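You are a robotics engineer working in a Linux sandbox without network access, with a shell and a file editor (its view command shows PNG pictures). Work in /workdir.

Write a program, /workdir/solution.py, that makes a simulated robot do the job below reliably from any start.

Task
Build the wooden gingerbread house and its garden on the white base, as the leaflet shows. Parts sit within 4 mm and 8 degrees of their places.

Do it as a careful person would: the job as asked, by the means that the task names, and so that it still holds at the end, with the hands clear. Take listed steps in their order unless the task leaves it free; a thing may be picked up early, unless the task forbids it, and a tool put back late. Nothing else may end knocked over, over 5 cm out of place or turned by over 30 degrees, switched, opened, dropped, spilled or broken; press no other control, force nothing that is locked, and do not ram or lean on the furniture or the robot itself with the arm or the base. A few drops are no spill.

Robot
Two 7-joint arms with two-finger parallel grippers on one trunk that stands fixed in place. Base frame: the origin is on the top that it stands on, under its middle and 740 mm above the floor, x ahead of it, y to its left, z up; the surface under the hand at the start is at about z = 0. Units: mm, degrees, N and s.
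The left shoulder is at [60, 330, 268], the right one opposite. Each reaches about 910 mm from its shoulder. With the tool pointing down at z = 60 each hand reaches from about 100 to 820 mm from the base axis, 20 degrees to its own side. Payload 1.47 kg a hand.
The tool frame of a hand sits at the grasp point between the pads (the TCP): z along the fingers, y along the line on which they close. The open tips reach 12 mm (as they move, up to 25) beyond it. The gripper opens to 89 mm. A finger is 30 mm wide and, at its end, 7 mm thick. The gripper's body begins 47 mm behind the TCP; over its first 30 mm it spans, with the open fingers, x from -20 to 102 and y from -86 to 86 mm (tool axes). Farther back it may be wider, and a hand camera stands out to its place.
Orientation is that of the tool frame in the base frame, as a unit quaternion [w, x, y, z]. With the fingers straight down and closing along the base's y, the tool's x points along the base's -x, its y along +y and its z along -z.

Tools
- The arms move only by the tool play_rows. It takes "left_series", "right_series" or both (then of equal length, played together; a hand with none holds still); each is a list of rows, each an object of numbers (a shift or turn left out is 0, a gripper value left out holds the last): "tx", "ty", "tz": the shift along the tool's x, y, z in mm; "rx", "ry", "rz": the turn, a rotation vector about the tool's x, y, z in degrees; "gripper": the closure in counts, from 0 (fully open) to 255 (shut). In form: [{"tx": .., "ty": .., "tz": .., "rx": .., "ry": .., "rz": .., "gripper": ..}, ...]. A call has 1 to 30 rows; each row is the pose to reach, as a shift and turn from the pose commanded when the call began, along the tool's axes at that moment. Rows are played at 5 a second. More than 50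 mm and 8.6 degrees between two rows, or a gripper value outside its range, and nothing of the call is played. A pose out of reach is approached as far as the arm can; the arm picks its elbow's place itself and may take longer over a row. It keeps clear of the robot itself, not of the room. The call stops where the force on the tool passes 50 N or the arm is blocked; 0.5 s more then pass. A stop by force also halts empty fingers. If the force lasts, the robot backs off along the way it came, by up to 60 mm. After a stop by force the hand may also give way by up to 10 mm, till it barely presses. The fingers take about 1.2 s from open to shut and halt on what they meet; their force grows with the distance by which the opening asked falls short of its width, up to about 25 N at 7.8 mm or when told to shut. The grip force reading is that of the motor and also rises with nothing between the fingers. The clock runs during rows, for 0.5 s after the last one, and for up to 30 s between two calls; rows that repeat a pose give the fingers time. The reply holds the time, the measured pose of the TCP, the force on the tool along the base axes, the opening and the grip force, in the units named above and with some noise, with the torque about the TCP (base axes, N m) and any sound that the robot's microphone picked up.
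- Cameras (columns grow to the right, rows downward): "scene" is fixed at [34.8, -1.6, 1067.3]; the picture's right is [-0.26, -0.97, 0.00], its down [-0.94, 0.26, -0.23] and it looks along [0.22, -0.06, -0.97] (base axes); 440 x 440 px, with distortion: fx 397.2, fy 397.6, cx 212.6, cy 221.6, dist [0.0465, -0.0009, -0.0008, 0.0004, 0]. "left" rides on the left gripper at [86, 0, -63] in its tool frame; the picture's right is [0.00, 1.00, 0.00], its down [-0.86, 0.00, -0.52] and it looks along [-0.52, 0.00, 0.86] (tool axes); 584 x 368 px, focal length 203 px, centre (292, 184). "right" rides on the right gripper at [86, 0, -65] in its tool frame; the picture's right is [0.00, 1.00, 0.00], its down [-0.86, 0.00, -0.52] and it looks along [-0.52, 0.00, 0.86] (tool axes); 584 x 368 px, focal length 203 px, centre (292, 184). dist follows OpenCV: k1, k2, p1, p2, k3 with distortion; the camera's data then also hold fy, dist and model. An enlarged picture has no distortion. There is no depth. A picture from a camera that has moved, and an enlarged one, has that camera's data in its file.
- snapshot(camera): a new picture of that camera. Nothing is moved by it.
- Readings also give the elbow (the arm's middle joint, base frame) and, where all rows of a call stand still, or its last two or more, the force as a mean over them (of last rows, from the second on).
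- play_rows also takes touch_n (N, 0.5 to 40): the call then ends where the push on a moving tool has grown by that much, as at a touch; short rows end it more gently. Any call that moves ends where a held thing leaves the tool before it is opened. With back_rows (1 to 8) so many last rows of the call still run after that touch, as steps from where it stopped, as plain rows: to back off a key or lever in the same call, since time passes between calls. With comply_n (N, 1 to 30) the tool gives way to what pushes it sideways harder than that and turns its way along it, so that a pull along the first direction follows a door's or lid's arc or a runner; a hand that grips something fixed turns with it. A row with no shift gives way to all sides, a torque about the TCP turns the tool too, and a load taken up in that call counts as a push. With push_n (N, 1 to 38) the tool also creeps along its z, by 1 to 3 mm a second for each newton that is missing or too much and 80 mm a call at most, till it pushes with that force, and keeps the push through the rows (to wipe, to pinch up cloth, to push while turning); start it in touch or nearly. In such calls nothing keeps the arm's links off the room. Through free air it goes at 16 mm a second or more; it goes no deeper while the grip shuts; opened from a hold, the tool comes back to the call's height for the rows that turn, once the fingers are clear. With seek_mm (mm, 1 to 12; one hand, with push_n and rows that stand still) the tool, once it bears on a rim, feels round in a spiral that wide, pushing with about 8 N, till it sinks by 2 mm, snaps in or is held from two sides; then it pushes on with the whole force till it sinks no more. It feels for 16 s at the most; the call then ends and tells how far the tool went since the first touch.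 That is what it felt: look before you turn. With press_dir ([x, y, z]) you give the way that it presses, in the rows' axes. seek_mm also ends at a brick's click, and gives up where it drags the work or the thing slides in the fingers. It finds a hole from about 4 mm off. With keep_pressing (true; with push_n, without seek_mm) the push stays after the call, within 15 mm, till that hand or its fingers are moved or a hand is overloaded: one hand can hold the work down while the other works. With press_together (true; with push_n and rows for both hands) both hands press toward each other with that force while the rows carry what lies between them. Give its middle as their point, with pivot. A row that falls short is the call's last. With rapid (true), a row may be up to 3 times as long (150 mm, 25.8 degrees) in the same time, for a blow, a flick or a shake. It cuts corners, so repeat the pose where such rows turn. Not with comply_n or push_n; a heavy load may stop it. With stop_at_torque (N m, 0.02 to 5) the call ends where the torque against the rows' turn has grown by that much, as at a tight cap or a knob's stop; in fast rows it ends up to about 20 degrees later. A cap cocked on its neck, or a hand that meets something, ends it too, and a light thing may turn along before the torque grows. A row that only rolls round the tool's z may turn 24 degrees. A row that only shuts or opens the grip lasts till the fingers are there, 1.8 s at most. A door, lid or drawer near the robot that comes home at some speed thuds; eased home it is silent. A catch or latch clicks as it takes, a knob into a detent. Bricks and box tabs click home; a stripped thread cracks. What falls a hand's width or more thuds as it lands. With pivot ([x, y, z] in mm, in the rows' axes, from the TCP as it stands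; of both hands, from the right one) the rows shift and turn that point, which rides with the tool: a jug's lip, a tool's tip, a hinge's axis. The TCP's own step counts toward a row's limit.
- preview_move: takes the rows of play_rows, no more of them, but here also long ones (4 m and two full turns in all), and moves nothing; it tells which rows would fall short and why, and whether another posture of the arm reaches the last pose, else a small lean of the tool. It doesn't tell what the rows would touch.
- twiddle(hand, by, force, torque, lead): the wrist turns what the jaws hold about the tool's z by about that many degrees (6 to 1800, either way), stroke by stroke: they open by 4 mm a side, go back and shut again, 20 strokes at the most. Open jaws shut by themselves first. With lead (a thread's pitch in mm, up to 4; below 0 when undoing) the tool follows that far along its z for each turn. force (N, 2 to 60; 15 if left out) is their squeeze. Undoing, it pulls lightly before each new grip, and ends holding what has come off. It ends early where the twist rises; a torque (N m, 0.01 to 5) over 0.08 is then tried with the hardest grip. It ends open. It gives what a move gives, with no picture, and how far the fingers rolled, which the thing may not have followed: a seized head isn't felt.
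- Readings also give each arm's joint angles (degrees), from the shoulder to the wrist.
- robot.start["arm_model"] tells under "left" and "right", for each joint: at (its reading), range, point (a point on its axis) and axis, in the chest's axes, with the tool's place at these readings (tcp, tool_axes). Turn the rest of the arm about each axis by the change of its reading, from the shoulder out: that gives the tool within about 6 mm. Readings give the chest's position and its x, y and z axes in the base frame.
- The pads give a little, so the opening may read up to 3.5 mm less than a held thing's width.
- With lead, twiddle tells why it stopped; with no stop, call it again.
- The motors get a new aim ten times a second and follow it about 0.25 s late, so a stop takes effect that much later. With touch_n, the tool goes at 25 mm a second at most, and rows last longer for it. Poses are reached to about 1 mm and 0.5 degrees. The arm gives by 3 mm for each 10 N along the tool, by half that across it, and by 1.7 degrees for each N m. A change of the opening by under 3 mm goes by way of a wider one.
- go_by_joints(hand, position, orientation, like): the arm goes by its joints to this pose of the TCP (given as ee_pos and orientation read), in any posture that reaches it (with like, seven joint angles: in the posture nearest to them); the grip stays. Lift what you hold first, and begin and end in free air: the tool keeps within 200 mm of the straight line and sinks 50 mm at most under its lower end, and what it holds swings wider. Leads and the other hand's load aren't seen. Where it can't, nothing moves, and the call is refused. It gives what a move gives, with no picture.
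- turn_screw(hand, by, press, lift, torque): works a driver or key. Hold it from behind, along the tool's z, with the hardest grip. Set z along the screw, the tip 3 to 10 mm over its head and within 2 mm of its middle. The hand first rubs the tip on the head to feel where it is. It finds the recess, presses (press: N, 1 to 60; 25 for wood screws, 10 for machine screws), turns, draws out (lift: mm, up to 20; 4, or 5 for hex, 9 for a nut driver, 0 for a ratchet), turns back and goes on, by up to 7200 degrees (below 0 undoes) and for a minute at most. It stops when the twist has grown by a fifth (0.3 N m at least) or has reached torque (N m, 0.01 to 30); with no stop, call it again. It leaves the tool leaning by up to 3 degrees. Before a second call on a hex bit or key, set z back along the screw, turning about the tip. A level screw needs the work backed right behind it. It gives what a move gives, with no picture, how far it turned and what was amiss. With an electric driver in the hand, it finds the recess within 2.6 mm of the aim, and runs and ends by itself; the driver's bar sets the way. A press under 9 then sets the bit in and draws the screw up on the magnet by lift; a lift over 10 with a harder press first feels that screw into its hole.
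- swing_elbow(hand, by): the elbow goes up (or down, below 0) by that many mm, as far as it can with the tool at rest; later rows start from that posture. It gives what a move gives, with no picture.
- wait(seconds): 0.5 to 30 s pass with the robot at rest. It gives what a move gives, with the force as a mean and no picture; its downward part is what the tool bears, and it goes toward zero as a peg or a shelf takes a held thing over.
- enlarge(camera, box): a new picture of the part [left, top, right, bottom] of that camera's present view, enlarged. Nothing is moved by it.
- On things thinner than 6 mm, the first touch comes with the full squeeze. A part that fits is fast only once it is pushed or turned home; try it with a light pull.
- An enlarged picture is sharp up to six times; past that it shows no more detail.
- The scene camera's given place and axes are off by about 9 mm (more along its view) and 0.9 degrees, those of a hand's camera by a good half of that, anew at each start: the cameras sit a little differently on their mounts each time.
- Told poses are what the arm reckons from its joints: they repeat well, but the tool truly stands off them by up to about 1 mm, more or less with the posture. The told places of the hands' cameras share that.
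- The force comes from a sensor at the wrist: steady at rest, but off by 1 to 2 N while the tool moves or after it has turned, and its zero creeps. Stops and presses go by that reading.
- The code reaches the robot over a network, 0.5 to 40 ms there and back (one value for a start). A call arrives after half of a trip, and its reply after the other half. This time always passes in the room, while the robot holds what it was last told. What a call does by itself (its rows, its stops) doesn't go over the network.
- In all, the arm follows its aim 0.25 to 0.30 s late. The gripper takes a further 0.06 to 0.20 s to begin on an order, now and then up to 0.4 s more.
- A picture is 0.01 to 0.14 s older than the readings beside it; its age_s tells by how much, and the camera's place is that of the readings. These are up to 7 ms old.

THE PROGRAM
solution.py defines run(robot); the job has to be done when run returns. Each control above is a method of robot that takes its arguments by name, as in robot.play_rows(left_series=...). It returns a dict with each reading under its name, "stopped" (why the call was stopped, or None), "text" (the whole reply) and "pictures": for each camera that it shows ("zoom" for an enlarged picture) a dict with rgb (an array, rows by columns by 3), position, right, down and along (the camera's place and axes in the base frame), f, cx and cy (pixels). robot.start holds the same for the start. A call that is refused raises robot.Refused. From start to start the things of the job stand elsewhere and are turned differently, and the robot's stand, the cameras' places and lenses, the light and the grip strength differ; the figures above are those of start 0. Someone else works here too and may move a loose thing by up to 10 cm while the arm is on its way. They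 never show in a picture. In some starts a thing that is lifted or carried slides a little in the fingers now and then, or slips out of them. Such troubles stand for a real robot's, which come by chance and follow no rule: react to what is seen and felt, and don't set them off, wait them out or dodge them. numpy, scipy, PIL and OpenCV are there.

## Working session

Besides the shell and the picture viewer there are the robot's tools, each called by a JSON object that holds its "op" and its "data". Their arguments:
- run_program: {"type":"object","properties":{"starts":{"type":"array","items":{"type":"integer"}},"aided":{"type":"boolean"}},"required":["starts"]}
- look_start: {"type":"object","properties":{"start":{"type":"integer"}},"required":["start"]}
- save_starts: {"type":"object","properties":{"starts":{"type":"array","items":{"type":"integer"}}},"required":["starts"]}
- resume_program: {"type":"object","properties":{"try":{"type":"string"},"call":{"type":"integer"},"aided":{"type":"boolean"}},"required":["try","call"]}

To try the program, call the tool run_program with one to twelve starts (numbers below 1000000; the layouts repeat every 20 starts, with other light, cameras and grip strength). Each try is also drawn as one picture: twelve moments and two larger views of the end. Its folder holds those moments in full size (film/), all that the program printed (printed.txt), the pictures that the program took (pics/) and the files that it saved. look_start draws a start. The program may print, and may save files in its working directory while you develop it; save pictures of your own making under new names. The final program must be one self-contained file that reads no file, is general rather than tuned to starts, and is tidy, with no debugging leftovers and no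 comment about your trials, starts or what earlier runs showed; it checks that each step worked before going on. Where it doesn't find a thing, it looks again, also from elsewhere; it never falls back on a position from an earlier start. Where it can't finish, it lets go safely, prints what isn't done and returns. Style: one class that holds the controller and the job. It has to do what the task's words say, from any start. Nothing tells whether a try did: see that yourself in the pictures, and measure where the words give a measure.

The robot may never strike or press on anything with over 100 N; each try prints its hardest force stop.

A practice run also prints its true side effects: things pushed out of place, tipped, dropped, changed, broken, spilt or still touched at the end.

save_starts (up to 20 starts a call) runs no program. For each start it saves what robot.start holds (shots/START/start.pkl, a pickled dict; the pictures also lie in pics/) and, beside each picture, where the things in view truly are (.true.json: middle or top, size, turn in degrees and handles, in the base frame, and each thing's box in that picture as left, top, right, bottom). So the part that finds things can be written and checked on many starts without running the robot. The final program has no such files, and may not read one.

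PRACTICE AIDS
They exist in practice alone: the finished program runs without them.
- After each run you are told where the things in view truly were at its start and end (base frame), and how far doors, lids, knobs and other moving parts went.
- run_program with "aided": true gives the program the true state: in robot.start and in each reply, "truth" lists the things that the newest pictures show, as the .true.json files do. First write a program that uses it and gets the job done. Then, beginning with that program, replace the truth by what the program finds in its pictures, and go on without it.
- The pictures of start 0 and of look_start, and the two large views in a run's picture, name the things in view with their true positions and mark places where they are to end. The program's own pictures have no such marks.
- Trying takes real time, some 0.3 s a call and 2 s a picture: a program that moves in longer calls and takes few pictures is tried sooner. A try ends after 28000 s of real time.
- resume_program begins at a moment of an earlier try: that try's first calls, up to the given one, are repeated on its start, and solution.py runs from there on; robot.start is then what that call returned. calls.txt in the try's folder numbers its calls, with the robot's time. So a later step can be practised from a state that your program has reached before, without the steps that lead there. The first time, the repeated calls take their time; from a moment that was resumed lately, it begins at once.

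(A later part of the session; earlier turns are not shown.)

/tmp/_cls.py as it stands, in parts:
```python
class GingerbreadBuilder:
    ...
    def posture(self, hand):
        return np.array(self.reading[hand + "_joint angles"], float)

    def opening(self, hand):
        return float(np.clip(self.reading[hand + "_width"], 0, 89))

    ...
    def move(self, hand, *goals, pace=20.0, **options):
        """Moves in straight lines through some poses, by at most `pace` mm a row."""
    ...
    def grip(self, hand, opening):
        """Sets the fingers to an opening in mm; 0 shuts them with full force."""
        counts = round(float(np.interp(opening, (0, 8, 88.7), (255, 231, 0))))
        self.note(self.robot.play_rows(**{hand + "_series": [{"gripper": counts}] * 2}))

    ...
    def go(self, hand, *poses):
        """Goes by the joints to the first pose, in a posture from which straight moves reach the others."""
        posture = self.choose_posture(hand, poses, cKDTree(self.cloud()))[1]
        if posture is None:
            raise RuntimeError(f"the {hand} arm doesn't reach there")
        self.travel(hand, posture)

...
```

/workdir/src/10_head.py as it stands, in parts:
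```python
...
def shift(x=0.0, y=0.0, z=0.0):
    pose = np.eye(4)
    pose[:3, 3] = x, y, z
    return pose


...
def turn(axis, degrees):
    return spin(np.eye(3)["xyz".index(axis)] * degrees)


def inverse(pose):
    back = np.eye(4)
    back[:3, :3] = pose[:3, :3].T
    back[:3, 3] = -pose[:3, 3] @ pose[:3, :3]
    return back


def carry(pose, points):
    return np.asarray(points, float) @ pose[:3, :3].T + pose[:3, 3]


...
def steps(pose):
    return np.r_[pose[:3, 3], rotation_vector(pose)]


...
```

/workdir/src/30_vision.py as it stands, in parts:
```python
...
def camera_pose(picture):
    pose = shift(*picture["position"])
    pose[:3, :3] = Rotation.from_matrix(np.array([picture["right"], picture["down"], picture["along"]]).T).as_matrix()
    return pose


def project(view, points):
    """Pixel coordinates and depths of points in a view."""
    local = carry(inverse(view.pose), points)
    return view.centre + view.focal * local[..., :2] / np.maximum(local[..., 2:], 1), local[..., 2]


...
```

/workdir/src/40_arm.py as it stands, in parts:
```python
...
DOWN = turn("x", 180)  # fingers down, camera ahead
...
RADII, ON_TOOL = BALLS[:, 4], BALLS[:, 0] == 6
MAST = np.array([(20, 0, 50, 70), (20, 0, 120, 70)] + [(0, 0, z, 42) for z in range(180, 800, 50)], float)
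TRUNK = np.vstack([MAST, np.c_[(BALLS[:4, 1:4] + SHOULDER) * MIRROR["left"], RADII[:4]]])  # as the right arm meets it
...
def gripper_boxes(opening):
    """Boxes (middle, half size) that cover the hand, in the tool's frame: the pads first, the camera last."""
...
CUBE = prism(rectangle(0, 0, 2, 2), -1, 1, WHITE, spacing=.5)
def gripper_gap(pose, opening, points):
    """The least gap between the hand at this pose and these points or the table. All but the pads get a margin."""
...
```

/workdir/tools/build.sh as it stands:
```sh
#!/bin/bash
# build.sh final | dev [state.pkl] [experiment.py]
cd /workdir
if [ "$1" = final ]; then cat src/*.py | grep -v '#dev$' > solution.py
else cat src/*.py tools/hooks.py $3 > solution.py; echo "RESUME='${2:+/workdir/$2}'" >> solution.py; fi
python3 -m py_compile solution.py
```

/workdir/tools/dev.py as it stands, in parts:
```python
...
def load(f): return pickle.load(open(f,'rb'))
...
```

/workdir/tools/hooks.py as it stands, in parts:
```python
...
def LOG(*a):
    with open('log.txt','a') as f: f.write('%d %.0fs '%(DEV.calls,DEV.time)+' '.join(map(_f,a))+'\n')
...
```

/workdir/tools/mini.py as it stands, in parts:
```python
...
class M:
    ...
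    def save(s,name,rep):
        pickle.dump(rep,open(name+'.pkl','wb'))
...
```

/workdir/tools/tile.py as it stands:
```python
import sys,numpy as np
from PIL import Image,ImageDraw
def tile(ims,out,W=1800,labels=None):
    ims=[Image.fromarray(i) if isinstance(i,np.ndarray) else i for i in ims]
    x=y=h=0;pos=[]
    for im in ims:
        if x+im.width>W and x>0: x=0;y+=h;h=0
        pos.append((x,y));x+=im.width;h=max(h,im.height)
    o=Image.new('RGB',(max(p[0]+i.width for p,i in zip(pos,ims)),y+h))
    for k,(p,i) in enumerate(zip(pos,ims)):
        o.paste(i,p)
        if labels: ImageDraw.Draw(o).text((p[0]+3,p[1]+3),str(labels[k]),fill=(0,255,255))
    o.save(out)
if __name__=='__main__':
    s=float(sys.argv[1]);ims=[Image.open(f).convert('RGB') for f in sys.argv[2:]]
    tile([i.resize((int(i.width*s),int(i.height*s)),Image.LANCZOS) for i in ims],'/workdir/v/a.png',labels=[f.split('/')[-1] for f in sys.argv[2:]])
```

```bash
cd /workdir && cat src/60_find.py src/70_plan.py
```

```text
    # ------------------------------------------------------------ finding things

    def scenery(self, *without):
        """The placed shapes of the known things, held ones included."""
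        held = [moved(SHAPES[part.kind], self.tool[hand] @ part.in_hand) for hand, part in self.held.items()
                if part and not any(part is each for each in without)]
        return held + [moved(SHAPES[thing.kind], thing.pose) for thing in self.standing(*without)]

    def discover(self, kind, views):
        """Fits for the unknown things of this kind that the views show, the best first."""
        shape, others = LOOKS[kind], self.scenery()
        floors = () if kind in FURNITURE else ("rack", "tray") if kind == "ridge" else ("rack", "tray", "base")
        solid_things = [thing for thing in self.standing() if thing.kind not in floors]
        taken = [carry(thing.pose, CLOUDS[thing.kind]) for thing in solid_things]
        yaws = (-120, -60) if kind in ("tray", "leaflet") else (0, 360)
        seeds = [(score, pose @ rest, view) for view in views if view.whole for rest in RESTS[kind]
                 for score, pose in search(view, moved(shape, rest), taken, yaws)]
        fits = []
        for _, pose, view in sorted(seeds, key=lambda seed: -seed[0])[:4 if kind in FURNITURE else 24]:
            about = shift(*carry(pose, shape["edge"].mean(0)))
            if kind in FURNITURE:
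                fits.append(fit_shape(shape, pose, [view], others, (6, 6, 4, .4, .4, 3), about))
            else:
                ray = unit(view.pose[:3, 3] - about[:3, 3])
                about = about @ spin(np.degrees(np.cross((0, 0, 1), ray)))
                fits.append(fit_shape(shape, shift(*4 * ray) @ pose, views, others, (3, 3, 12, 8, 8, 8), about))
        found = []
        for fit in sorted(fits, key=lambda fit: -fit.score):
            fit.kind = kind
            if all(overlap(fit, each) < .3 for each in found + solid_things):
                found.append(fit)
        return found

    def polish(self, fit, views):
        """A small part may lie otherwise than it first seemed: tries all its resting poses about the same middle."""
        kind, middle, others, tried = fit.kind, carry(fit.pose, MIDDLES[fit.kind]), self.scenery(), []
        for rest, yaw in itertools.product(RESTS[kind] * (len(RESTS[kind]) > 1), range(0, 360, 30)):
            pose = turn("z", yaw) @ rest
            pivot = (0, 0, 49) if kind == "candy post" else MIDDLES[kind]
            pose = shift(*carry(fit.pose, pivot) - carry(pose, pivot)) @ pose
            if all(misfit(kind, pose, each)[1] > 10 for each in tried):
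                tried.append(pose)
                other = fit_shape(SHAPES[kind], pose, views, others, (4, 4, 6, 6, 6, 12), shift(*middle))
                other.kind = kind
                fit = max(fit, other, key=lambda each: each.score)
        return fit

    def add(self, kind, pose):
        self.things.append(SimpleNamespace(kind=kind, pose=pose, in_hand=None, goal=None))
        return self.things[-1]

    def go(self, hand, *poses):
        """Goes by the joints to the first pose, in a posture from which straight moves reach the others."""
        posture = self.choose_posture(hand, poses, cKDTree(self.cloud()))[1]
        if posture is None:
            raise RuntimeError(f"the {hand} arm doesn't reach there")
        self.travel(hand, posture)

    def overview(self, hand, x, y, height=360):
        self.go(hand, shift(x, y, height) @ DOWN)
        return [self.picture(hand)] + [self.picture(hand, box=[left, top, left + 260, top + 164])
                                       for left in (32, 292) for top in (0, 150)]

    def calibrate(self, hand):
        """Finds how the camera sits on the hand, from views of the base, which lies flat on the table."""
        sightings, (x, y) = [], self.base.pose[:2, 3]
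        heading = np.degrees(np.arctan2(y - SHOULDER[1] * MIRROR[hand][1], x - SHOULDER[0]))
        for yaw in (-135, -45, 45, 135):
            try:
                self.go(hand, shift(x, y, 230) @ turn("z", heading + yaw) @ DOWN)
            except RuntimeError:
                continue
            view = self.picture(hand, carry(self.base.pose, HULLS["base"] * 1.1))
            fit = fit_shape(SHAPES["base"], self.base.pose, [view], [], (9, 9, 6, .6, .6, 1.5), self.base.pose)
            fit = fit_shape(SHAPES["base"], fit.pose, [view], [], (2, 2, 3, .6, .6, .5), fit.pose)
            SHOW("cal", [view], "base", fit)  #dev
            if fit.score > .5:
                weight = np.linalg.inv(np.linalg.cholesky(fit.doubt + np.diag([.1, .1, .1, .04, .04, .04]) ** 2))
                sightings.append((view.pose, inverse(view.pose) @ fit.pose, weight))

        def base_pose(guess):
            return flat(self.base.pose) @ nudge(guess[6:])

        def misses(guess):
            return np.concatenate([weight @ steps(inverse(base_pose(guess)) @ told @ nudge(guess[:6]) @ seen)
                                   for told, seen, weight in sightings] + [guess / (4, 4, 6, .4, .4, .4, 99, 99, .7, .15, .15, 99)])

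        solution = least_squares(misses, np.zeros(12))
        LOG("cal", hand, len(sightings), solution.x, abs(solution.fun).max())  #dev
        if len(sightings) < 2 or abs(solution.fun).max() > 6:
            raise RuntimeError("the views of the base don't agree")
        self.mount[hand], self.base.pose = self.mount[hand] @ nudge(solution.x[:6]), base_pose(solution.x)

    def survey(self):
        right = self.overview("right", 400, -400) + self.overview("right", 400, -110)
        self.balance["right"][:] = white_balance(right[5].image)
        self.base = self.add("base", flat(self.discover("base", right[5:])[0].pose))
        self.add("leaflet", flat(self.discover("leaflet", right[5:])[0].pose))
        self.calibrate("right")
        left = self.overview("left", 400, 330) + self.overview("left", 400, 40)
        self.balance["left"][:] = white_balance(left[5].image)
        self.calibrate("left")
        for view in right + left:
            view.pose = view.tool @ self.mount[view.hand]
        KEEP("survey", right + left)  #dev
        rack = self.add("rack", flat(self.discover("rack", left)[0].pose))
        self.left_limit = max(self.left_limit, rack.pose[1, 3] + 250)
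        for kind, pose in RACK:
            self.add(kind, rack.pose @ pose)
        self.add("tray", flat(self.discover("tray", right)[0].pose))
        for kind in ("roof panel", "ridge", "candy post", "chimney"):
            for fit in self.discover(kind, right + left[5:])[:sum(each == kind for each, _ in STEPS)]:
                self.add(kind, self.polish(fit, right + left[5:]).pose)
                LOG(kind, fit.score, self.things[-1].pose[:3, 3])  #dev

    # ------------------------------------------------------------ planning

    def station(self, hand, kind, pose, grasp, scene, placing):
        """The best way to reach a grasp on a part at this pose, or at one that looks the same; None if there is none."""
        best = None
        for index, twin in enumerate(SYMMETRIES[kind]):
            tool = pose @ twin @ grasp
            if tool[2, 2] > -.35:
                continue
            gaps = {spare: min(gripper_gap(tool @ shift(z=-back), GRIPS[kind][2] + spare, scene.near) for back in (0, 35))
                    for spare in ([7] if placing else [20, 9])}
            spare = max(gaps, key=lambda each: min(gaps[each], 4))
            if gaps[spare] < 1.2:
                continue
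            if placing:
                hover = pose @ twin @ shift(z=WAYS[kind] + HOVER) @ grasp
                poses = [shift(z=30) @ hover @ shift(z=-30), tool, tool @ shift(z=-55)]
            else:
                poses = [tool @ shift(z=-STAND_OFF), tool, shift(z=LIFT) @ tool]
            key = hand, index, grasp[:3, :3].tobytes()
            if key not in scene.costs:
                scene.costs[key] = self.choose_posture(hand, poses, scene.tree)[0]
            cost = scene.costs[key] / 3 + 10 * max(5 - gaps[spare], 0) + 10 * (spare == 9) + 40 * (1 + tool[2, 2])
            if cost < (best.cost if best else np.inf):
                best = SimpleNamespace(cost=cost, pose=pose @ twin, poses=poses, opening=GRIPS[kind][2] + spare)
        return best

    def scene_at(self, pose, part):
        points = self.cloud(part)
        return SimpleNamespace(near=points[length(points - pose[:3, 3]) < 260], tree=cKDTree(points), costs={})

    def plan(self, part, goal, hands=HANDS):
        """The hand and the grasp that take a part to a goal most easily, or None."""
        pose, best = part.pose, None
        if part.kind == "candy post":
            pose = pose @ turn("z", np.degrees(np.arctan2(pose[2, 1], pose[2, 0])))
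        source, target = self.scene_at(pose, part), self.scene_at(goal, part)
        for options, hand in itertools.product(grasps_of(part.kind), hands):
            for cost, grasp in options:
                if best and cost > best.cost - 10:
                    break
                place = self.station(hand, part.kind, goal, grasp, target, True)
                pick = place and self.station(hand, part.kind, pose, grasp, source, False)
                if pick and cost + pick.cost + place.cost < (best.cost if best else np.inf):
                    best = SimpleNamespace(cost=cost + pick.cost + place.cost, hand=hand, part=part, grasp=grasp, pick=pick, place=place)
        return best
```

```bash
cd /workdir && cat src/80_job.py src/90_run.py; cat tools/hooks.py tools/dev.py
```

```text
    # ------------------------------------------------------------ measuring

    def look_at(self, hand, thing, spread, views=None, starts=24):
        """Fits a thing anew in a close view, or in the given ones."""
        self.rest()
        pose = self.tool[hand] @ thing.in_hand if self.held[hand] is thing else thing.pose
        hull = MIDDLES[thing.kind] + (HULLS[thing.kind] - MIDDLES[thing.kind]) * 1.2
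        views = views or [self.picture(hand, carry(pose, hull))]
        about = shift(*carry(pose, (0, 0, GRIPS[thing.kind][0])))
        about[:3, :3] = (self.tool[hand] if self.held[hand] is thing else pose)[:3, :3]
        fit = fit_shape(SHAPES[thing.kind], pose, views, self.scenery(thing), spread, about, starts)
        SHOW("held" if self.held[hand] is thing else "look", views, thing.kind, fit, self.scenery(thing), pose, about)  #dev
        return fit

    def measure_hold(self, hand, views=()):
        """Measures how the held part sits in the fingers, in which it may have slid. Returns the views."""
        part = self.held[hand]
        self.rest()
        hull = MIDDLES[part.kind] + (HULLS[part.kind] - MIDDLES[part.kind]) * 1.3
        views = [self.picture(hand, carry(self.tool[hand] @ part.in_hand, hull)), *views]
        near = self.look_at(hand, part, (1, .7, .7, .4, .7, .4), views)
        far = self.look_at(hand, part, (6, .7, 6, .5, 6, .5), views, 200)
        part.in_hand = inverse(self.tool[hand]) @ (far if far.score > near.score + .04 else near).pose
        return views

    def built(self):
        return [self.base] + [thing for thing in self.standing() if thing.goal is not None]

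    def find_site(self, hand, anchors, views):
        """Measures where the base and what is built on it stand, by these of their things."""
        shape = joined(*[moved(SHAPES[thing.kind], inverse(self.base.pose) @ thing.pose) for thing in anchors])
        about = shift(*np.mean([thing.pose[:3, 3] for thing in anchors], 0) - self.base.pose[:3, 3]) @ self.base.pose
        fit = fit_shape(shape, self.base.pose, views, self.scenery(*anchors), (2.5, 2.5, 1.5, .3, .3, .8), about)
        SHOW("site", views, shape, fit, self.scenery(*anchors), self.base.pose, about)  #dev
        if fit.score < .4:
            raise RuntimeError("the base isn't where it was")
        change = fit.pose @ inverse(self.base.pose)
        for thing in self.built():
            thing.pose = change @ thing.pose

    # ------------------------------------------------------------ picking and placing

    def pick(self, plan):
        hand, part = plan.hand, plan.part
        self.grip(hand, plan.pick.opening + 30)
        self.go(hand, *plan.pick.poses)
        part.pose = plan.pick.pose
        spread = (3, 3, 1, .7, .3, 1) if part.kind in PLATES else (4, 4, 4, 4, 4, 4)
        fit = self.look_at(hand, part, spread)
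        if fit.score < .3:
            raise RuntimeError(f"the {part.kind} isn't where it was")
        part.pose = fit.pose
        self.move(hand, part.pose @ plan.grasp @ shift(z=-36))
        part.pose = self.look_at(hand, part, np.minimum(spread, 1.5)).pose
        self.grip(hand, plan.pick.opening)
        self.settle(hand)
        if self.move(hand, part.pose @ plan.grasp @ shift(z=-30), part.pose @ plan.grasp, pace=3, touch_n=5):
            raise RuntimeError(f"the hand met something on its way to the {part.kind}")
        self.grip(hand, 0)
        self.rest()
        LOG("grasp", steps(inverse(self.aim[hand]) @ self.tool[hand]), STATE(self, hand))  #dev
        if abs(self.opening(hand) - GRIPS[part.kind][2]) > 3.5:
            raise RuntimeError(f"the fingers didn't get hold of the {part.kind}")
        part.in_hand, self.held[hand] = inverse(self.tool[hand]) @ part.pose, part
        self.move(hand, shift(z=16) @ self.aim[hand], pace=4)
        self.move(hand, shift(z=LIFT - 16) @ self.aim[hand], pace=15)
        self.measure_hold(hand)

    def lower(self, hand, goal):
        """Lowers the held part toward its goal for as long as it sinks. Returns where it stops, seen from the goal."""
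        part = self.held[hand]
        way, place = WAYS[part.kind], (inverse(goal) @ self.tool[hand] @ part.in_hand)[:3, 3]
        while True:
            heights = [place[2]]
            while heights[-1] > -8:
                heights.append(heights[-1] - (3 if 6 < heights[-1] < way - 5 else 1))
            self.play(hand, [shift(*goal[:3, 2] * (height - place[2])) @ self.aim[hand] for height in heights[1:]], touch_n=5.5)
            place = (inverse(goal) @ self.tool[hand] @ part.in_hand)[:3, 3]
            LOG("lower", steps(inverse(goal) @ self.tool[hand] @ part.in_hand), STATE(self, hand))  #dev
            if not 1.5 < place[2] < min(heights[0] - 1, way - 1):
                return place

    def seat(self, hand, goal, stride):
        """Feels for the part's seat round about a goal. Returns whether the part is home."""
        part = self.held[hand]
        way, deepest, tried = WAYS[part.kind], np.array([0, 0, np.inf]), []
        for _ in range(11):
            spots = [spot for spot in deepest[:2] + stride * PECKS if all(length(spot - each) > .6 * stride for each in tried)]
            if not spots:
                break
            tried.append(spots[0])
            above = goal @ shift(*spots[0], way + 3) @ inverse(part.in_hand)
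            self.move(hand, above, pace=4)
            self.settle(hand)
            self.move(hand, above)
            place = self.lower(hand, goal)
            if place[2] < 2.5:
                return True
            deepest = place if place[2] < deepest[2] - .7 else deepest
            self.move(hand, shift(*goal[:3, 2] * (way + 3 - place[2])) @ self.tool[hand], pace=4)
        return False

    def line_up(self, hand, goal):
        """Measures the held part and its site in the same pictures."""
        part = self.held[hand]
        self.rest()
        pose, eye = self.tool[hand] @ part.in_hand, (self.tool[hand] @ self.mount[hand])[:3, 3]
        foot = carry(pose, HULLS[part.kind][HULLS[part.kind][:, 2] < 2])
        close = self.picture(hand, foot[length(foot - eye).argmin()] - HOVER / 2 * pose[:3, 2] + 14 * CORNERS)
        views = self.measure_hold(hand, [close]) + [self.picture(hand, carry(self.base.pose, HULLS["base"]))]
        self.find_site(hand, [self.base] if WAYS[part.kind] == 12 else
                       [thing for thing in self.built() if thing.kind == "ridge" or part.kind != "chimney"], views)

    def place(self, plan, goal):
        hand, part = plan.hand, plan.part
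        self.go(hand, *plan.place.poses)
        twin = inverse(self.base.pose) @ nearest_twin(part.kind, self.base.pose @ goal, plan.place.pose)
        for stride in (1.3, 2, 1.6):
            self.move(hand, self.base.pose @ twin @ shift(z=WAYS[part.kind] + HOVER) @ inverse(part.in_hand), pace=15)
            self.line_up(hand, twin)
            SAVE(self, "hover")  #dev
            if self.seat(hand, self.base.pose @ twin, stride):
                break
        else:
            raise RuntimeError(f"the {part.kind} doesn't go in")
        part.pose, part.goal, self.held[hand] = self.base.pose @ twin, goal, None
        self.grip(hand, plan.place.opening)
        self.move(hand, self.aim[hand] @ shift(z=-55), pace=10)
        self.grip(hand, 60)
        views = [self.picture(hand, carry(self.base.pose, HULLS["base"]))]
        self.find_site(hand, [thing for thing in self.built() if thing is not part], views)
        seen = self.look_at(hand, part, (1.5, 1.5, 1.5, 1.5, 1.5, 1.5)).pose
        LOG("placed", part.kind, steps(inverse(self.base.pose @ twin) @ seen))  #dev

    def build(self):
        if not self.things:
            self.survey()
        for kind, goal in STEPS[len(self.built()) - 1:]:
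            SAVE(self, "step")  #dev
            plans = [self.plan(part, self.base.pose @ goal) for part in self.standing() if part.kind == kind and part.goal is None]
            plan = min(filter(None, plans), key=lambda each: each.cost)
            LOG("=====", kind, plan.hand, plan.cost, steps(plan.grasp))  #dev
            self.pick(plan)
            self.place(plan, goal)


def run(robot):
    GingerbreadBuilder(robot).build()


# ======== dev hooks
import pickle,os,time,traceback
np.set_printoptions(suppress=True,precision=2,linewidth=200)
DEV=SimpleNamespace(calls=0,n=0,time=0,t0=time.time())
def _f(x): return '%.2f'%x if isinstance(x,(float,np.floating)) else '['+' '.join('%.2f'%v for v in x.ravel())+']' if isinstance(x,np.ndarray) else str(x)
def LOG(*a):
    with open('log.txt','a') as f: f.write('%d %.0fs '%(DEV.calls,DEV.time)+' '.join(map(_f,a))+'\n')
def STATE(b,h): return 'F%s M%s w%.1f'%(b.reading[h+'_force'],b.reading[h+'_moment'],b.reading[h+'_width'])
def _pack(v): return dict(vars(v),image=v.raw,raw=None)
def KEEP(name,views,/,**k): pickle.dump(([_pack(v) for v in views],k),open(name+'.pkl','wb'))
def SHOW(tag,views,shape,fit,others=(),prior=None,about=None):
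    DEV.n+=1; name=shape if isinstance(shape,str) else 'site'; sh=SHAPES[shape] if isinstance(shape,str) else shape
    LOG('#%d'%DEV.n,tag,name,'%.2f(%.2f %.2f) n%d'%(fit.score,fit.outline,fit.skin,fit.points),'' if prior is None else steps(inverse(about)@fit.pose@inverse(prior)@about))
    b=DEV.b
    KEEP('f%03d'%DEV.n,views,tag=tag,name=name,shape=None if isinstance(shape,str) else sh,pose=fit.pose,prior=prior,about=about,doubt=fit.doubt,tool=dict(b.tool),
         things=[(t.kind,t.pose) for t in b.standing()]+[(p.kind,b.tool[h]@p.in_hand) for h,p in b.held.items() if p])
def SAVE(b,tag):
    LOG('save',tag); pickle.dump(dict({k:v for k,v in vars(b).items() if k not in('robot','view_of')},reading={k:v for k,v in b.reading.items() if k!='pictures'}),open('state%d.pkl'%DEV.calls,'wb'))
class Spy:
    def __init__(s,r): s._r=r; s.start=r.start; s.Refused=r.Refused
    def __getattr__(s,n):
        def call(**k):
            DEV.calls+=1; r=getattr(s._r,n)(**k); DEV.time=r.get('time',DEV.time)
            if r.get('stopped') and 'touch_n' not in k: LOG('STOP',n,r['stopped'][:100])
            snd=[l for l in r['text'].split('\n') if 'sound' in l.lower() or 'thud' in l]
            if snd: LOG('SOUND',snd,[x for x in r if x not in s.start])
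            if r.get('truth'): DEV.truth=r['truth']
            return r
        return call
def run(robot):
    spy=Spy(robot)
    if RESUME:
        spy.start=dict(pickle.load(open(os.path.dirname(RESUME)+'/start.pkl','rb')))
    pickle.dump(spy.start,open('start.pkl','wb'))
    b=DEV.b=GingerbreadBuilder(spy); vo=b.view_of
    def view_of(h,p):
        v=vo(h,p); v.raw=np.asarray(p['rgb'],np.uint8); return v
    b.view_of=view_of
    if RESUME:
        vars(b).update(pickle.load(open(RESUME,'rb'))); DEV.calls=int(RESUME.split('state')[-1][:-4]); b.at_rest=False; b.rest()
    try: globals().get('experiment',GingerbreadBuilder.build)(b)
    except Exception: print(traceback.format_exc()[-200:]); LOG('CRASH',traceback.format_exc())
    LOG('end, real %.0f s'%(time.time()-DEV.t0))
import sys,glob,pickle,json,time
sys.path.insert(0,'/workdir/tools')
for f in sorted(glob.glob('/workdir/src/[0-8]*.py')): exec(compile(open(f).read(),f,'exec')) if not f.split('/')[-1].startswith(('5','6','7','8')) else None
_c=''.join(open(f).read() for f in sorted(glob.glob('/workdir/src/[5-8]*.py')))
open('/tmp/_cls.py','w').write(_c); exec(compile(_c,'/tmp/_cls.py','exec'))
from tile import tile
from PIL import Image
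np.set_printoptions(suppress=True,precision=2,linewidth=170)
def load(f): return pickle.load(open(f,'rb'))
KIND={'snow base':'base','toy door':'door','cookie figure':'figure','icing ridge':'ridge','wall board':'rack','roof board':'tray','gingerbread house leaflet':'leaflet'}
def kind_of(t): return KIND.get(t['name'],t['name'])
def true_pose(t):
    return shift(*t['centre'])@turn('z',t['yaw'])@shift(*-MIDDLES[kind_of(t)])
def mkview(d):
    v=SimpleNamespace(**d); v.raw=d['image']; v.whole=d['focal']<210; v.image=cv2.GaussianBlur(np.asarray(d['image'],np.float32),(0,0),.7); return v
def survey(s):
    views,truth=load(f'/workdir/data/s{s}.pkl'); return [mkview(d) for d in views],[t for t in truth if kind_of(t) in SHAPES]
def overlay(v,placed,others=(),k=2,crop=True,pad=25,size=None,cols=((0,255,255),(255,0,255),(0,255,0))):
    es=[edges_in(v,p,list(others),np.eye(4)) for p in placed]
    allp=np.vstack([e.places for e in es]+[np.zeros((0,2))])
    if crop and len(allp):
        lo=np.maximum(allp.min(0)-pad,0).astype(int); hi=np.minimum(allp.max(0)+pad,v.size).astype(int)
    else: lo=np.array([0,0]); hi=v.size
    if size: k=size/max(hi-lo)
    raw=v.raw if hasattr(v,'raw') else np.clip(v.image,0,255).astype(np.uint8)
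    im=cv2.resize(np.ascontiguousarray(raw[lo[1]:hi[1],lo[0]:hi[0]]),None,fx=k,fy=k,interpolation=cv2.INTER_CUBIC)
    for i,e in enumerate(es):
        for p in e.places:
            q=((p-lo+.5)*k-.5)
            cv2.circle(im,tuple((q*16).round().astype(int).tolist()),10,cols[i%len(cols)],-1,cv2.LINE_AA,4)
    return im
def balance_from(v,pose):
    sh=moved(SHAPES['base'],pose); pts=sh['skin'][(sh['paint']==WHITE)&(sh['outward'][:,2]>.9)]
    c=pixels_at(v.image,project(v,pts[in_sight(v,pts,[])])[0]); return np.median(c[:,1:2]/c,0)
def balanced(s):
    views,truth=survey(s); P=true_pose([t for t in truth if kind_of(t)=='base'][0])
    b={v.hand:balance_from(v,P) for v in views if v.tag[-3:]=='110' and v.focal<250}
    for v in views: v.balance=b[v.hand]
    return views,truth
def blank():
    b=GingerbreadBuilder.__new__(GingerbreadBuilder); b.things=[]; b.held=dict.fromkeys(HANDS); return b
def rough_cal(views,truth):
    from scipy.optimize import least_squares
    for h in HANDS:
        obs=[]
        for v in views:
            if v.hand!=h: continue
            for t in truth:
                k=kind_of(t)
                if k in('base','roof panel','side wall') and t['tilt']==0:
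                    P=true_pose(t); r=fit_shape(SHAPES[k],P,[v],[],[6,6,4,.5,.5,1],P)
                    if r.score>.5 and r.points>200:
                        pts=some(SHAPES[k]['edge'],20); obs.append((v,carry(P,pts),project(v,carry(r.pose,pts))[0]))
        f=lambda x: np.concatenate([(project(SimpleNamespace(pose=v.told@nudge(x),focal=v.focal,centre=v.centre),a)[0]-b).ravel() for v,a,b in obs]+[x/[2,2,2,.2,.2,.2]])
        x=least_squares(f,np.zeros(6),loss='soft_l1').x
        for v in views:
            if v.hand==h: v.pose=v.told@nudge(x)
def LOG(*a): pass
SHOW=KEEP=SAVE=STATE=LOG
def record(run,n):
    vs,k=load(f'/workdir/runs/{run}/f{n:03d}.pkl'); k=SimpleNamespace(**k); k.views=[mkview(d) for d in vs]
    k.shape=SHAPES[k.name] if k.shape is None else k.shape
    k.others=[moved(SHAPES[q],P) for q,P in k.things if not ((q==k.name or k.name=='site' and q=='base') and length((P-k.pose)[:3,3])<15)]
    return k
def world(s,upto=0):
    b=GingerbreadBuilder(SimpleNamespace(start=load(f'/workdir/shots/{s}/start.pkl')))
    truth=[t for t in load(f'/workdir/data/truth{s}.pkl') if kind_of(t) in SHAPES]; found=load(f'/workdir/data/found{s}.pkl')
    for t in truth:
        k=kind_of(t); P=true_pose(t)
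        if t['tilt']>1 or k=='leaflet': P=min([f for f in found if f.kind==k],key=lambda f:length(carry(f.pose,MIDDLES[k])-t['centre'])).pose
        th=b.add(k,flat(P) if k in FURNITURE else P)
        if k=='base': b.base=th
    if not any(t.kind=='rack' for t in b.things): b.add('rack',flat([f for f in found if f.kind=='rack'][0].pose))
    b.left_limit=max(495,[t for t in b.things if t.kind=='rack'][0].pose[1,3]+250)
    for k,G in STEPS[:upto]:
        t=[t for t in b.things if t.kind==k and t.goal is None][0]; t.pose=b.base.pose@G; t.goal=G
    return b
def resumed(run,n):
    b=GingerbreadBuilder(SimpleNamespace(start=load(f'/workdir/runs/{run}/start.pkl'))); vars(b).update(load(f'/workdir/runs/{run}/state{n}.pkl')); return b
def puppet(b,verbose=False):
    """moves without a robot"""
    def at(hand,q): b.reading[hand+'_joint angles']=q; b.tool[hand]=b.aim[hand]=arm_at(hand,q)[0][0]
    def follow(hand,way):
        for q in way:
            if verbose:
                P,B=arm_at(hand,np.linspace(b.posture(hand),q,30)); o=OTHER[hand]
                print('  ',hand,q.round(),P[-1,:3,3].round(),'arm gap %.0f room %.0f'%(gap_between(B,RADII,arm_at(o,b.posture(o))[1],RADII).min(),b.room_gap(hand,B).min()),'zmin %.0f zmax %.0f'%(P[:,2,3].min(),P[:,2,3].max()))
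            at(hand,q)
    b.follow=follow; b.at=at; return b
```

```bash
cd /workdir && cat tools/t_plan.py tools/t_find.py tools/par.sh tools/brief.sh tools/show.py tools/tile.py; ls shots/0 shots/0/pics; python3 - <<'E'
import sys; sys.path.insert(0,'tools')
from PIL import Image
import glob
ims=[Image.open(glob.glob(f'shots/{s}/pics/*scene.png')[0]).convert('RGB').crop((0,60,440,380)) for s in (0,1,2,7,9,10,16,17,18)]
W=Image.new('RGB',(1320,960))
for i,im in enumerate(ims): W.paste(im,(440*(i%3),320*(i//3)))
W.save('v/a.png')
E
```

```text
exec(open('/workdir/tools/dev.py').read())
for s in map(int,sys.argv[1:]):
    b=world(s); out=[]; t0=time.time()
    for k,G in STEPS:
        c=[t for t in b.things if t.kind==k and t.goal is None]
        if not c: out.append(k[:4]+'?'); t=b.add(k,None); t.pose=b.base.pose@G; t.goal=G; continue
        ok=[p for p in [b.plan(t,b.base.pose@G) for t in c] if p]
        if not ok: t=c[0]; out.append(k[:6].upper()+' NONE')
        else:
            p=min(ok,key=lambda p:p.cost); t=p.part
            out.append('%s %s%.0f:%.0f'%(k[:2],p.hand[0].upper(),np.degrees(np.arccos(min(-p.grasp[2,2],1))),p.cost))
        t.pose=b.base.pose@G; t.goal=G
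    print(s,' '.join(out),'%.0fs'%(time.time()-t0),flush=True)
exec(open('/workdir/tools/dev.py').read())
for s in map(int,sys.argv[1:]):
    views,truth=survey(s); out=[]; b=blank()
    bal={v.hand:white_balance(v.image) for v in views if v.tag[-3:]=='110' and v.whole}
    for v in views: v.balance=bal[v.hand]
    views=[v for v in views if v.tag!='base']; t0=time.time()
    for k in ('base','rack','tray','leaflet','roof panel','ridge','candy post','chimney'):
        vs=[v for v in views if not( k not in('base','rack','leaflet') and v.tag=='left400' or k=='rack' and v.hand=='right' or k in('base','leaflet') and '400' in v.tag or k=='tray' and v.hand=='left')]
        F=b.discover(k,vs); n=1+(k in('roof panel','candy post')); F[:n]=[b.polish(f,vs) for f in F[:n]]
        if k=='base': rough_cal(views,truth)
        T=[np.array(t['centre']) for t in truth if kind_of(t)==k]
        d=lambda P: min([length((carry(P,MIDDLES[k])-c)) for c in T],default=-1)
        out.append('%s %s/%.2f'%(k[:4],','.join('%.2f(%.0f)'%(f.score,d(f.pose)) for f in F[:n]),F[n].score if len(F)>n else 0))
        b.things+=[SimpleNamespace(kind=k,pose=f.pose) for f in F[:n]]
        if k=='rack': b.things+=[SimpleNamespace(kind=q,pose=F[0].pose@P) for q,P in RACK]
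    pickle.dump([t for t in b.things if t.kind not in PLATES],open(f'/workdir/data/found{s}.pkl','wb'))
    print(s,'|'.join(out).replace('0.','.'),'%.0fs'%(time.time()-t0),flush=True)
#!/bin/bash
# par.sh script  a b c ... : runs on two cores
export OMP_NUM_THREADS=1 OPENBLAS_NUM_THREADS=1; f=$1; shift; A=(); B=(); i=0
for x in "$@"; do if ((i%2)); then B+=($x); else A+=($x); fi; i=$((i+1)); done
python3 $f ${A[@]} >/tmp/o1 2>&1 & python3 $f ${B[@]} >/tmp/o2 2>&1; wait; cat /tmp/o1 /tmp/o2
#!/bin/bash
# brief.sh run-prefix : one line per step
for d in /workdir/runs/$1*; do python3 - $d <<'P'
import sys,re
d=sys.argv[1]; out=[]; cur=None
for l in open(d+'/log.txt'):
    w=l.split()
    if '=====' in l: cur=[w[0]+':'+w[3][:4]+('R' if 'right' in l else 'L'),0]; out.append(cur)
    elif ' lower ' in l and cur: cur[1]+=1
    elif re.search('STOP|SOUND|FAIL|Error|end,|NOTE',l) and 'raise' not in l: out.append(['<'+l.strip()[:110]+'>',None])
print(d.split('/')[-1],' '.join(a+('' if n in(None,1) else 'x%d'%n) for a,n in out))
P
done
exec(open('/workdir/tools/dev.py').read())
# show.py size run n n [run n ..]  (n or n:k for view k)
size=int(sys.argv[1]); ims=[]; lab=[]
for a in sys.argv[2:]:
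    if 'start' in a: run=a; continue
    n=int(a.split(':')[0]); k=record(run,n)
    for v in ([k.views[int(a.split(':')[1])]] if ':' in a else k.views[-2:]): ims.append(overlay(v,[moved(k.shape,k.pose)],k.others,size=size,crop=False)); lab.append(f'{run[-2:]} {n} {k.tag} {k.name}')
tile(ims,'/workdir/v/a.png',labels=lab)
import sys,numpy as np
from PIL import Image,ImageDraw
def tile(ims,out,W=1800,labels=None):
    ims=[Image.fromarray(i) if isinstance(i,np.ndarray) else i for i in ims]
    x=y=h=0;pos=[]
    for im in ims:
        if x+im.width>W and x>0: x=0;y+=h;h=0
        pos.append((x,y));x+=im.width;h=max(h,im.height)
    o=Image.new('RGB',(max(p[0]+i.width for p,i in zip(pos,ims)),y+h))
    for k,(p,i) in enumerate(zip(pos,ims)):
        o.paste(i,p)
        if labels: ImageDraw.Draw(o).text((p[0]+3,p[1]+3),str(labels[k]),fill=(0,255,255))
    o.save(out)
if __name__=='__main__':
    s=float(sys.argv[1]);ims=[Image.open(f).convert('RGB') for f in sys.argv[2:]]
    tile([i.resize((int(i.width*s),int(i.height*s)),Image.LANCZOS) for i in ims],'/workdir/v/a.png',labels=[f.split('/')[-1] for f in sys.argv[2:]])
shots/0:
pics
start.pkl

shots/0/pics:
000_left.json
000_left.png
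000_left.true.json
000_right.json
000_right.png
000_right.true.json
000_scene.json
000_scene.png
000_scene.true.json
```

View /workdir/v/a.png

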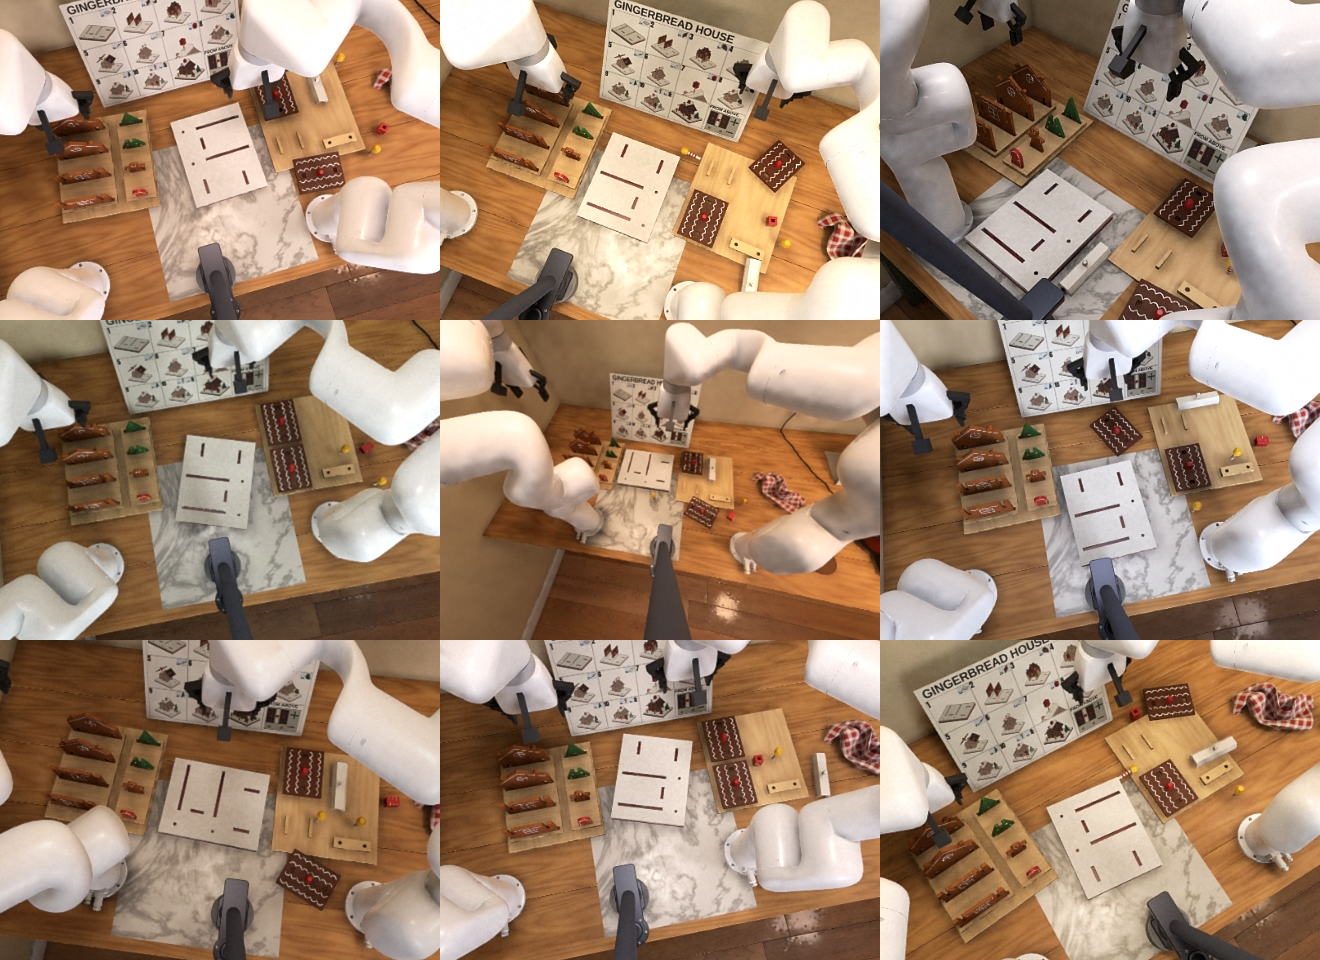

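```bash
cd /workdir && python3 - <<'E'
exec(open('tools/dev.py').read())
for s in range(20):
    p=load(f'shots/{s}/start.pkl')['pictures']['scene']; print(s,np.round(p['position']),np.round(p['along'],2),round(p['f']))
E
```

```text
0 [  35.   -2. 1067.] [ 0.22 -0.06 -0.97] 397
1 [  60. -214. 1103.] [ 0.26  0.1  -0.96] 414
2 [-188. -311.  865.] [ 0.5   0.44 -0.74] 474
3 [  96.   59. 1079.] [ 0.24 -0.03 -0.97] 413
4 [  42.  114. 1109.] [ 0.21 -0.08 -0.98] 384
5 [  -95. -1135.   551.] [ 0.38  0.86 -0.34] 600
6 [ -69.  122. 1086.] [ 0.34 -0.06 -0.94] 402
7 [  29.   21. 1128.] [ 0.17 -0.03 -0.99] 401
8 [ -73. -924.  451.] [ 0.53  0.76 -0.37] 568
9 [-91.  11. 778.] [ 0.46  0.08 -0.89] 182
10 [ -43.   43. 1050.] [ 0.33 -0.06 -0.94] 396
11 [-88.   3. 780.] [ 0.49  0.02 -0.87] 168
12 [-132.  311.  921.] [ 0.46 -0.35 -0.82] 529
13 [  43.  126. 1046.] [ 0.22 -0.17 -0.96] 439
14 [   3.    2. 1061.] [ 0.29  0.16 -0.94] 452
15 [ -30.  136. 1071.] [ 0.29 -0.14 -0.95] 408
16 [ -25.   44. 1101.] [ 0.28  0.03 -0.96] 441
17 [ -52.  -52. 1069.] [ 0.27 -0.05 -0.96] 394
18 [  55.  210. 1099.] [ 0.28 -0.17 -0.95] 450
19 [  -0. -766.  731.] [ 0.4   0.64 -0.66] 540
```

```bash
cd /workdir && python3 - <<'E'
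exec(open('tools/dev.py').read())
M=np.array([(0,0,15,54)]+[(x,0,95,33) for x in (40,0,-45,-90)]+[(5-.15*z,0,z,26) for z in range(60,900,35)],float)
ims=[]
for s in (0,2,5,8,9,12,19,18):
    p=load(f'shots/{s}/start.pkl')['pictures']['scene']; im=np.ascontiguousarray(p['rgb']).astype(np.uint8)
    v=SimpleNamespace(pose=camera_pose(p),focal=p['f'],centre=np.array([p['cx'],p['cy']]))
    q,d=project(v,M[:,:3])
    for a,z,r in zip(q,d,M[:,3]):
        if z>80: cv2.circle(im,tuple(a.round().astype(int).tolist()),int(r*p['f']/z),(0,255,255),1)
    ims.append(cv2.resize(im,None,fx=.9,fy=.9,interpolation=cv2.INTER_AREA))
tile(ims,'v/a.png',W=1600)
E
```

```text
(no output)
```

View /workdir/v/a.png

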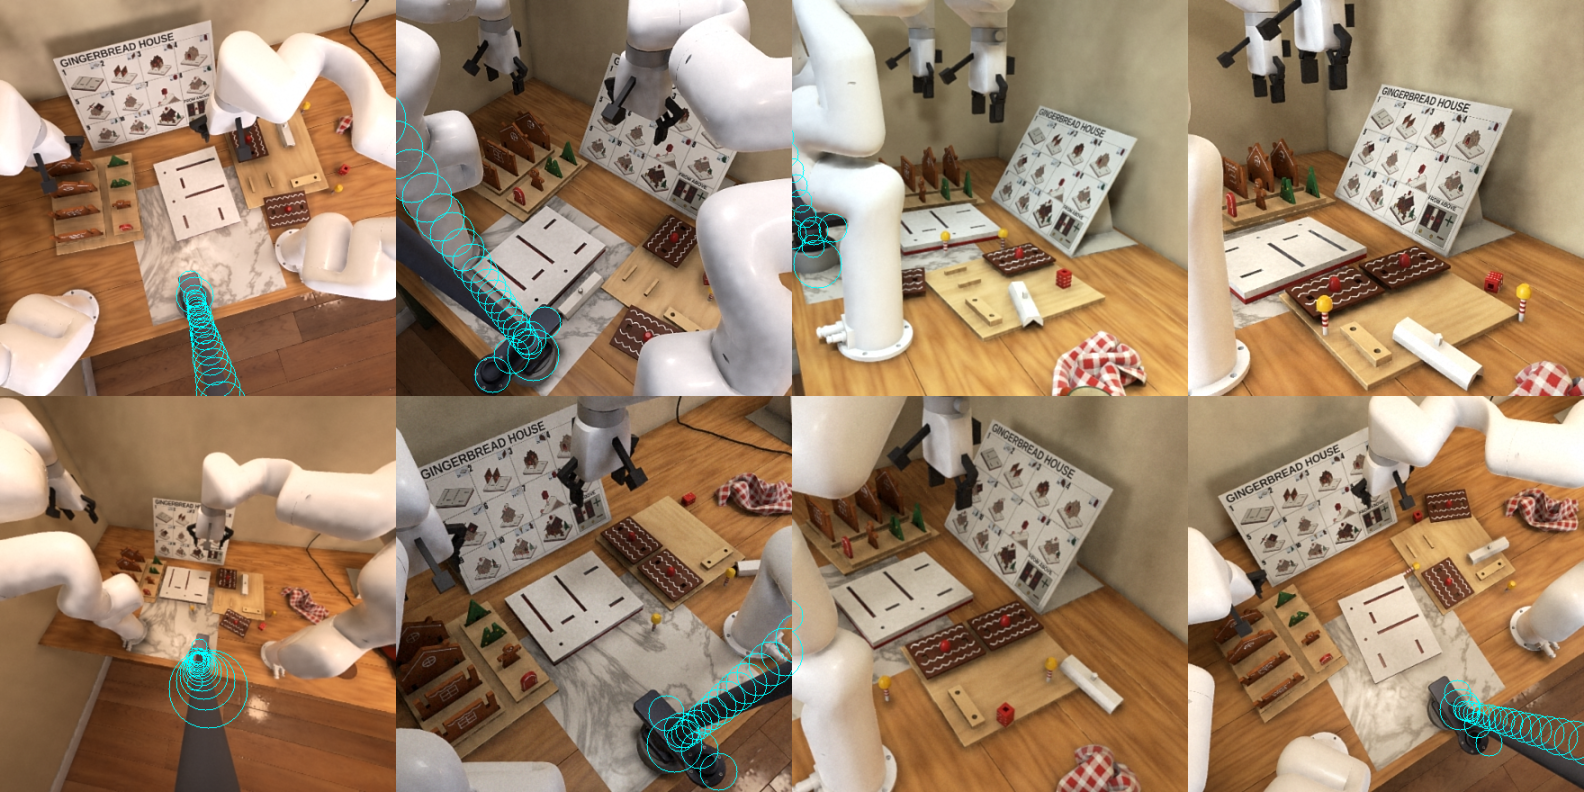

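```bash
cd /workdir && python3 - <<'E'
exec(open('tools/dev.py').read())
def V(s):
    p=load(f'shots/{s}/start.pkl')['pictures']['scene']; return SimpleNamespace(pose=camera_pose(p),focal=p['f'],centre=np.array([p['cx'],p['cy']]),rgb=p['rgb'])
obs={12:(645-396,697-396),2:(554-396,312),18:(1436-1188,683-396),0:(188,273),9:(200,635-396)}
r=least_squares(lambda X:np.concatenate([project(V(s),X)[0]-np.array(q)/.9 for s,q in obs.items()]),[50,0,100]); print(r.x,r.fun)
ims=[]
for s in (5,12,2,18):
    v=V(s); c=project(v,np.array([0,0,110.]))[0]; k=4
    A=np.array([[k,0,200-k*c[0]],[0,k,240-k*c[1]]],float); im=cv2.warpAffine((255*(np.array(v.rgb)/255.)**.6).astype(np.uint8),A,(400,480),flags=cv2.INTER_CUBIC)
    for x in range(-100,101,50):
        for z in range(0,301,50):
            q=project(v,np.array([x,0.,z]))[0]*k+A[:,2]; cv2.circle(im,tuple(q.round().astype(int).tolist()),2,(0,255,255) if x else (255,0,0),-1)
    ims.append(im)
tile(ims,'v/a.png')
E
```

```text
[80.78  9.39 77.43] [ 1.15  5.94  2.17 -2.71  8.11 -2.04 -5.54 -6.05 -1.91  1.86]
```

View /workdir/v/a.png

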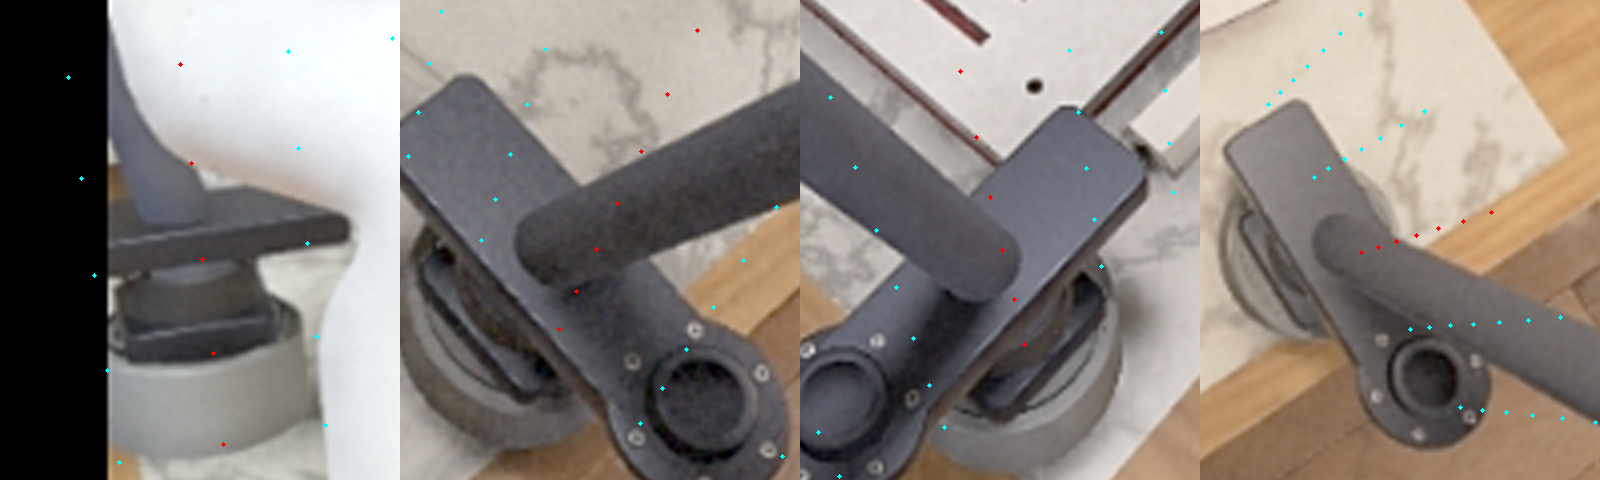

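```bash
cd /workdir && python3 - <<'E'
import re
s=open('src/40_arm.py').read()
s=s.replace("MAST = np.array([(20, 0, 50, 70), (20, 0, 120, 70)] + [(0, 0, z, 42) for z in range(180, 800, 50)], float)",
"MAST = np.array([(0, 0, 25, 56)] + [(x, 0, 100, 33) for x in (50, 10, -35, -80)]\n                + [(10 - z / 5, 0, z, 28) for z in range(130, 800, 40)])")
open('src/40_arm.py','w').write(s)
E
cat > /tmp/ex.py <<'E'
def hand_points(pose,opening):
    return np.vstack([carry(pose,CUBE['edge']*h+m) for m,h in zip(*gripper_boxes(opening))])
def experiment(b):
    b.grip('right',34); b.grip('left',20)
    for roll,op,d0 in ((90,34,45),(0,34,45),(90,80,15)):
        b.grip('right',op); b.grip('left',20 if roll else 34)
        P=shift(380,0,200)@turn('z',90)
        G=P@turn('y',-45)@DOWN@turn('z',180)
        T=P@turn('y',45)@DOWN@turn('z',roll)
        if roll: T=max([T,T@turn('z',180)],key=lambda t:t[0,0])
        b.go('right',G); b.go('left',T@shift(z=-130),T@shift(z=-30))
        for d in (90,70,60,52,46,40,30,20,10):
            if d<d0-5: break
            W=T@shift(z=-d)
            gap=gripper_gap(W,b.opening('left'),hand_points(b.tool['right'],b.opening('right')))
            if gap<1: break
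            r=b.robot.preview_move(left_series=[dict(zip(("tx","ty","tz","rx","ry","rz"),steps(inverse(b.aim['left'])@W).tolist()))])
            st=b.move('left',W,pace=5,touch_n=4)
            LOG(roll,op,d,'gap',gap,steps(inverse(W)@b.tool['left']),st,r['text'][:150].replace('\n',' '),b.posture('left'),b.posture('right'))
        b.move('left',T@shift(z=-150))
E
tools/build.sh dev "" /tmp/ex.py
```

```text
(no output)
```

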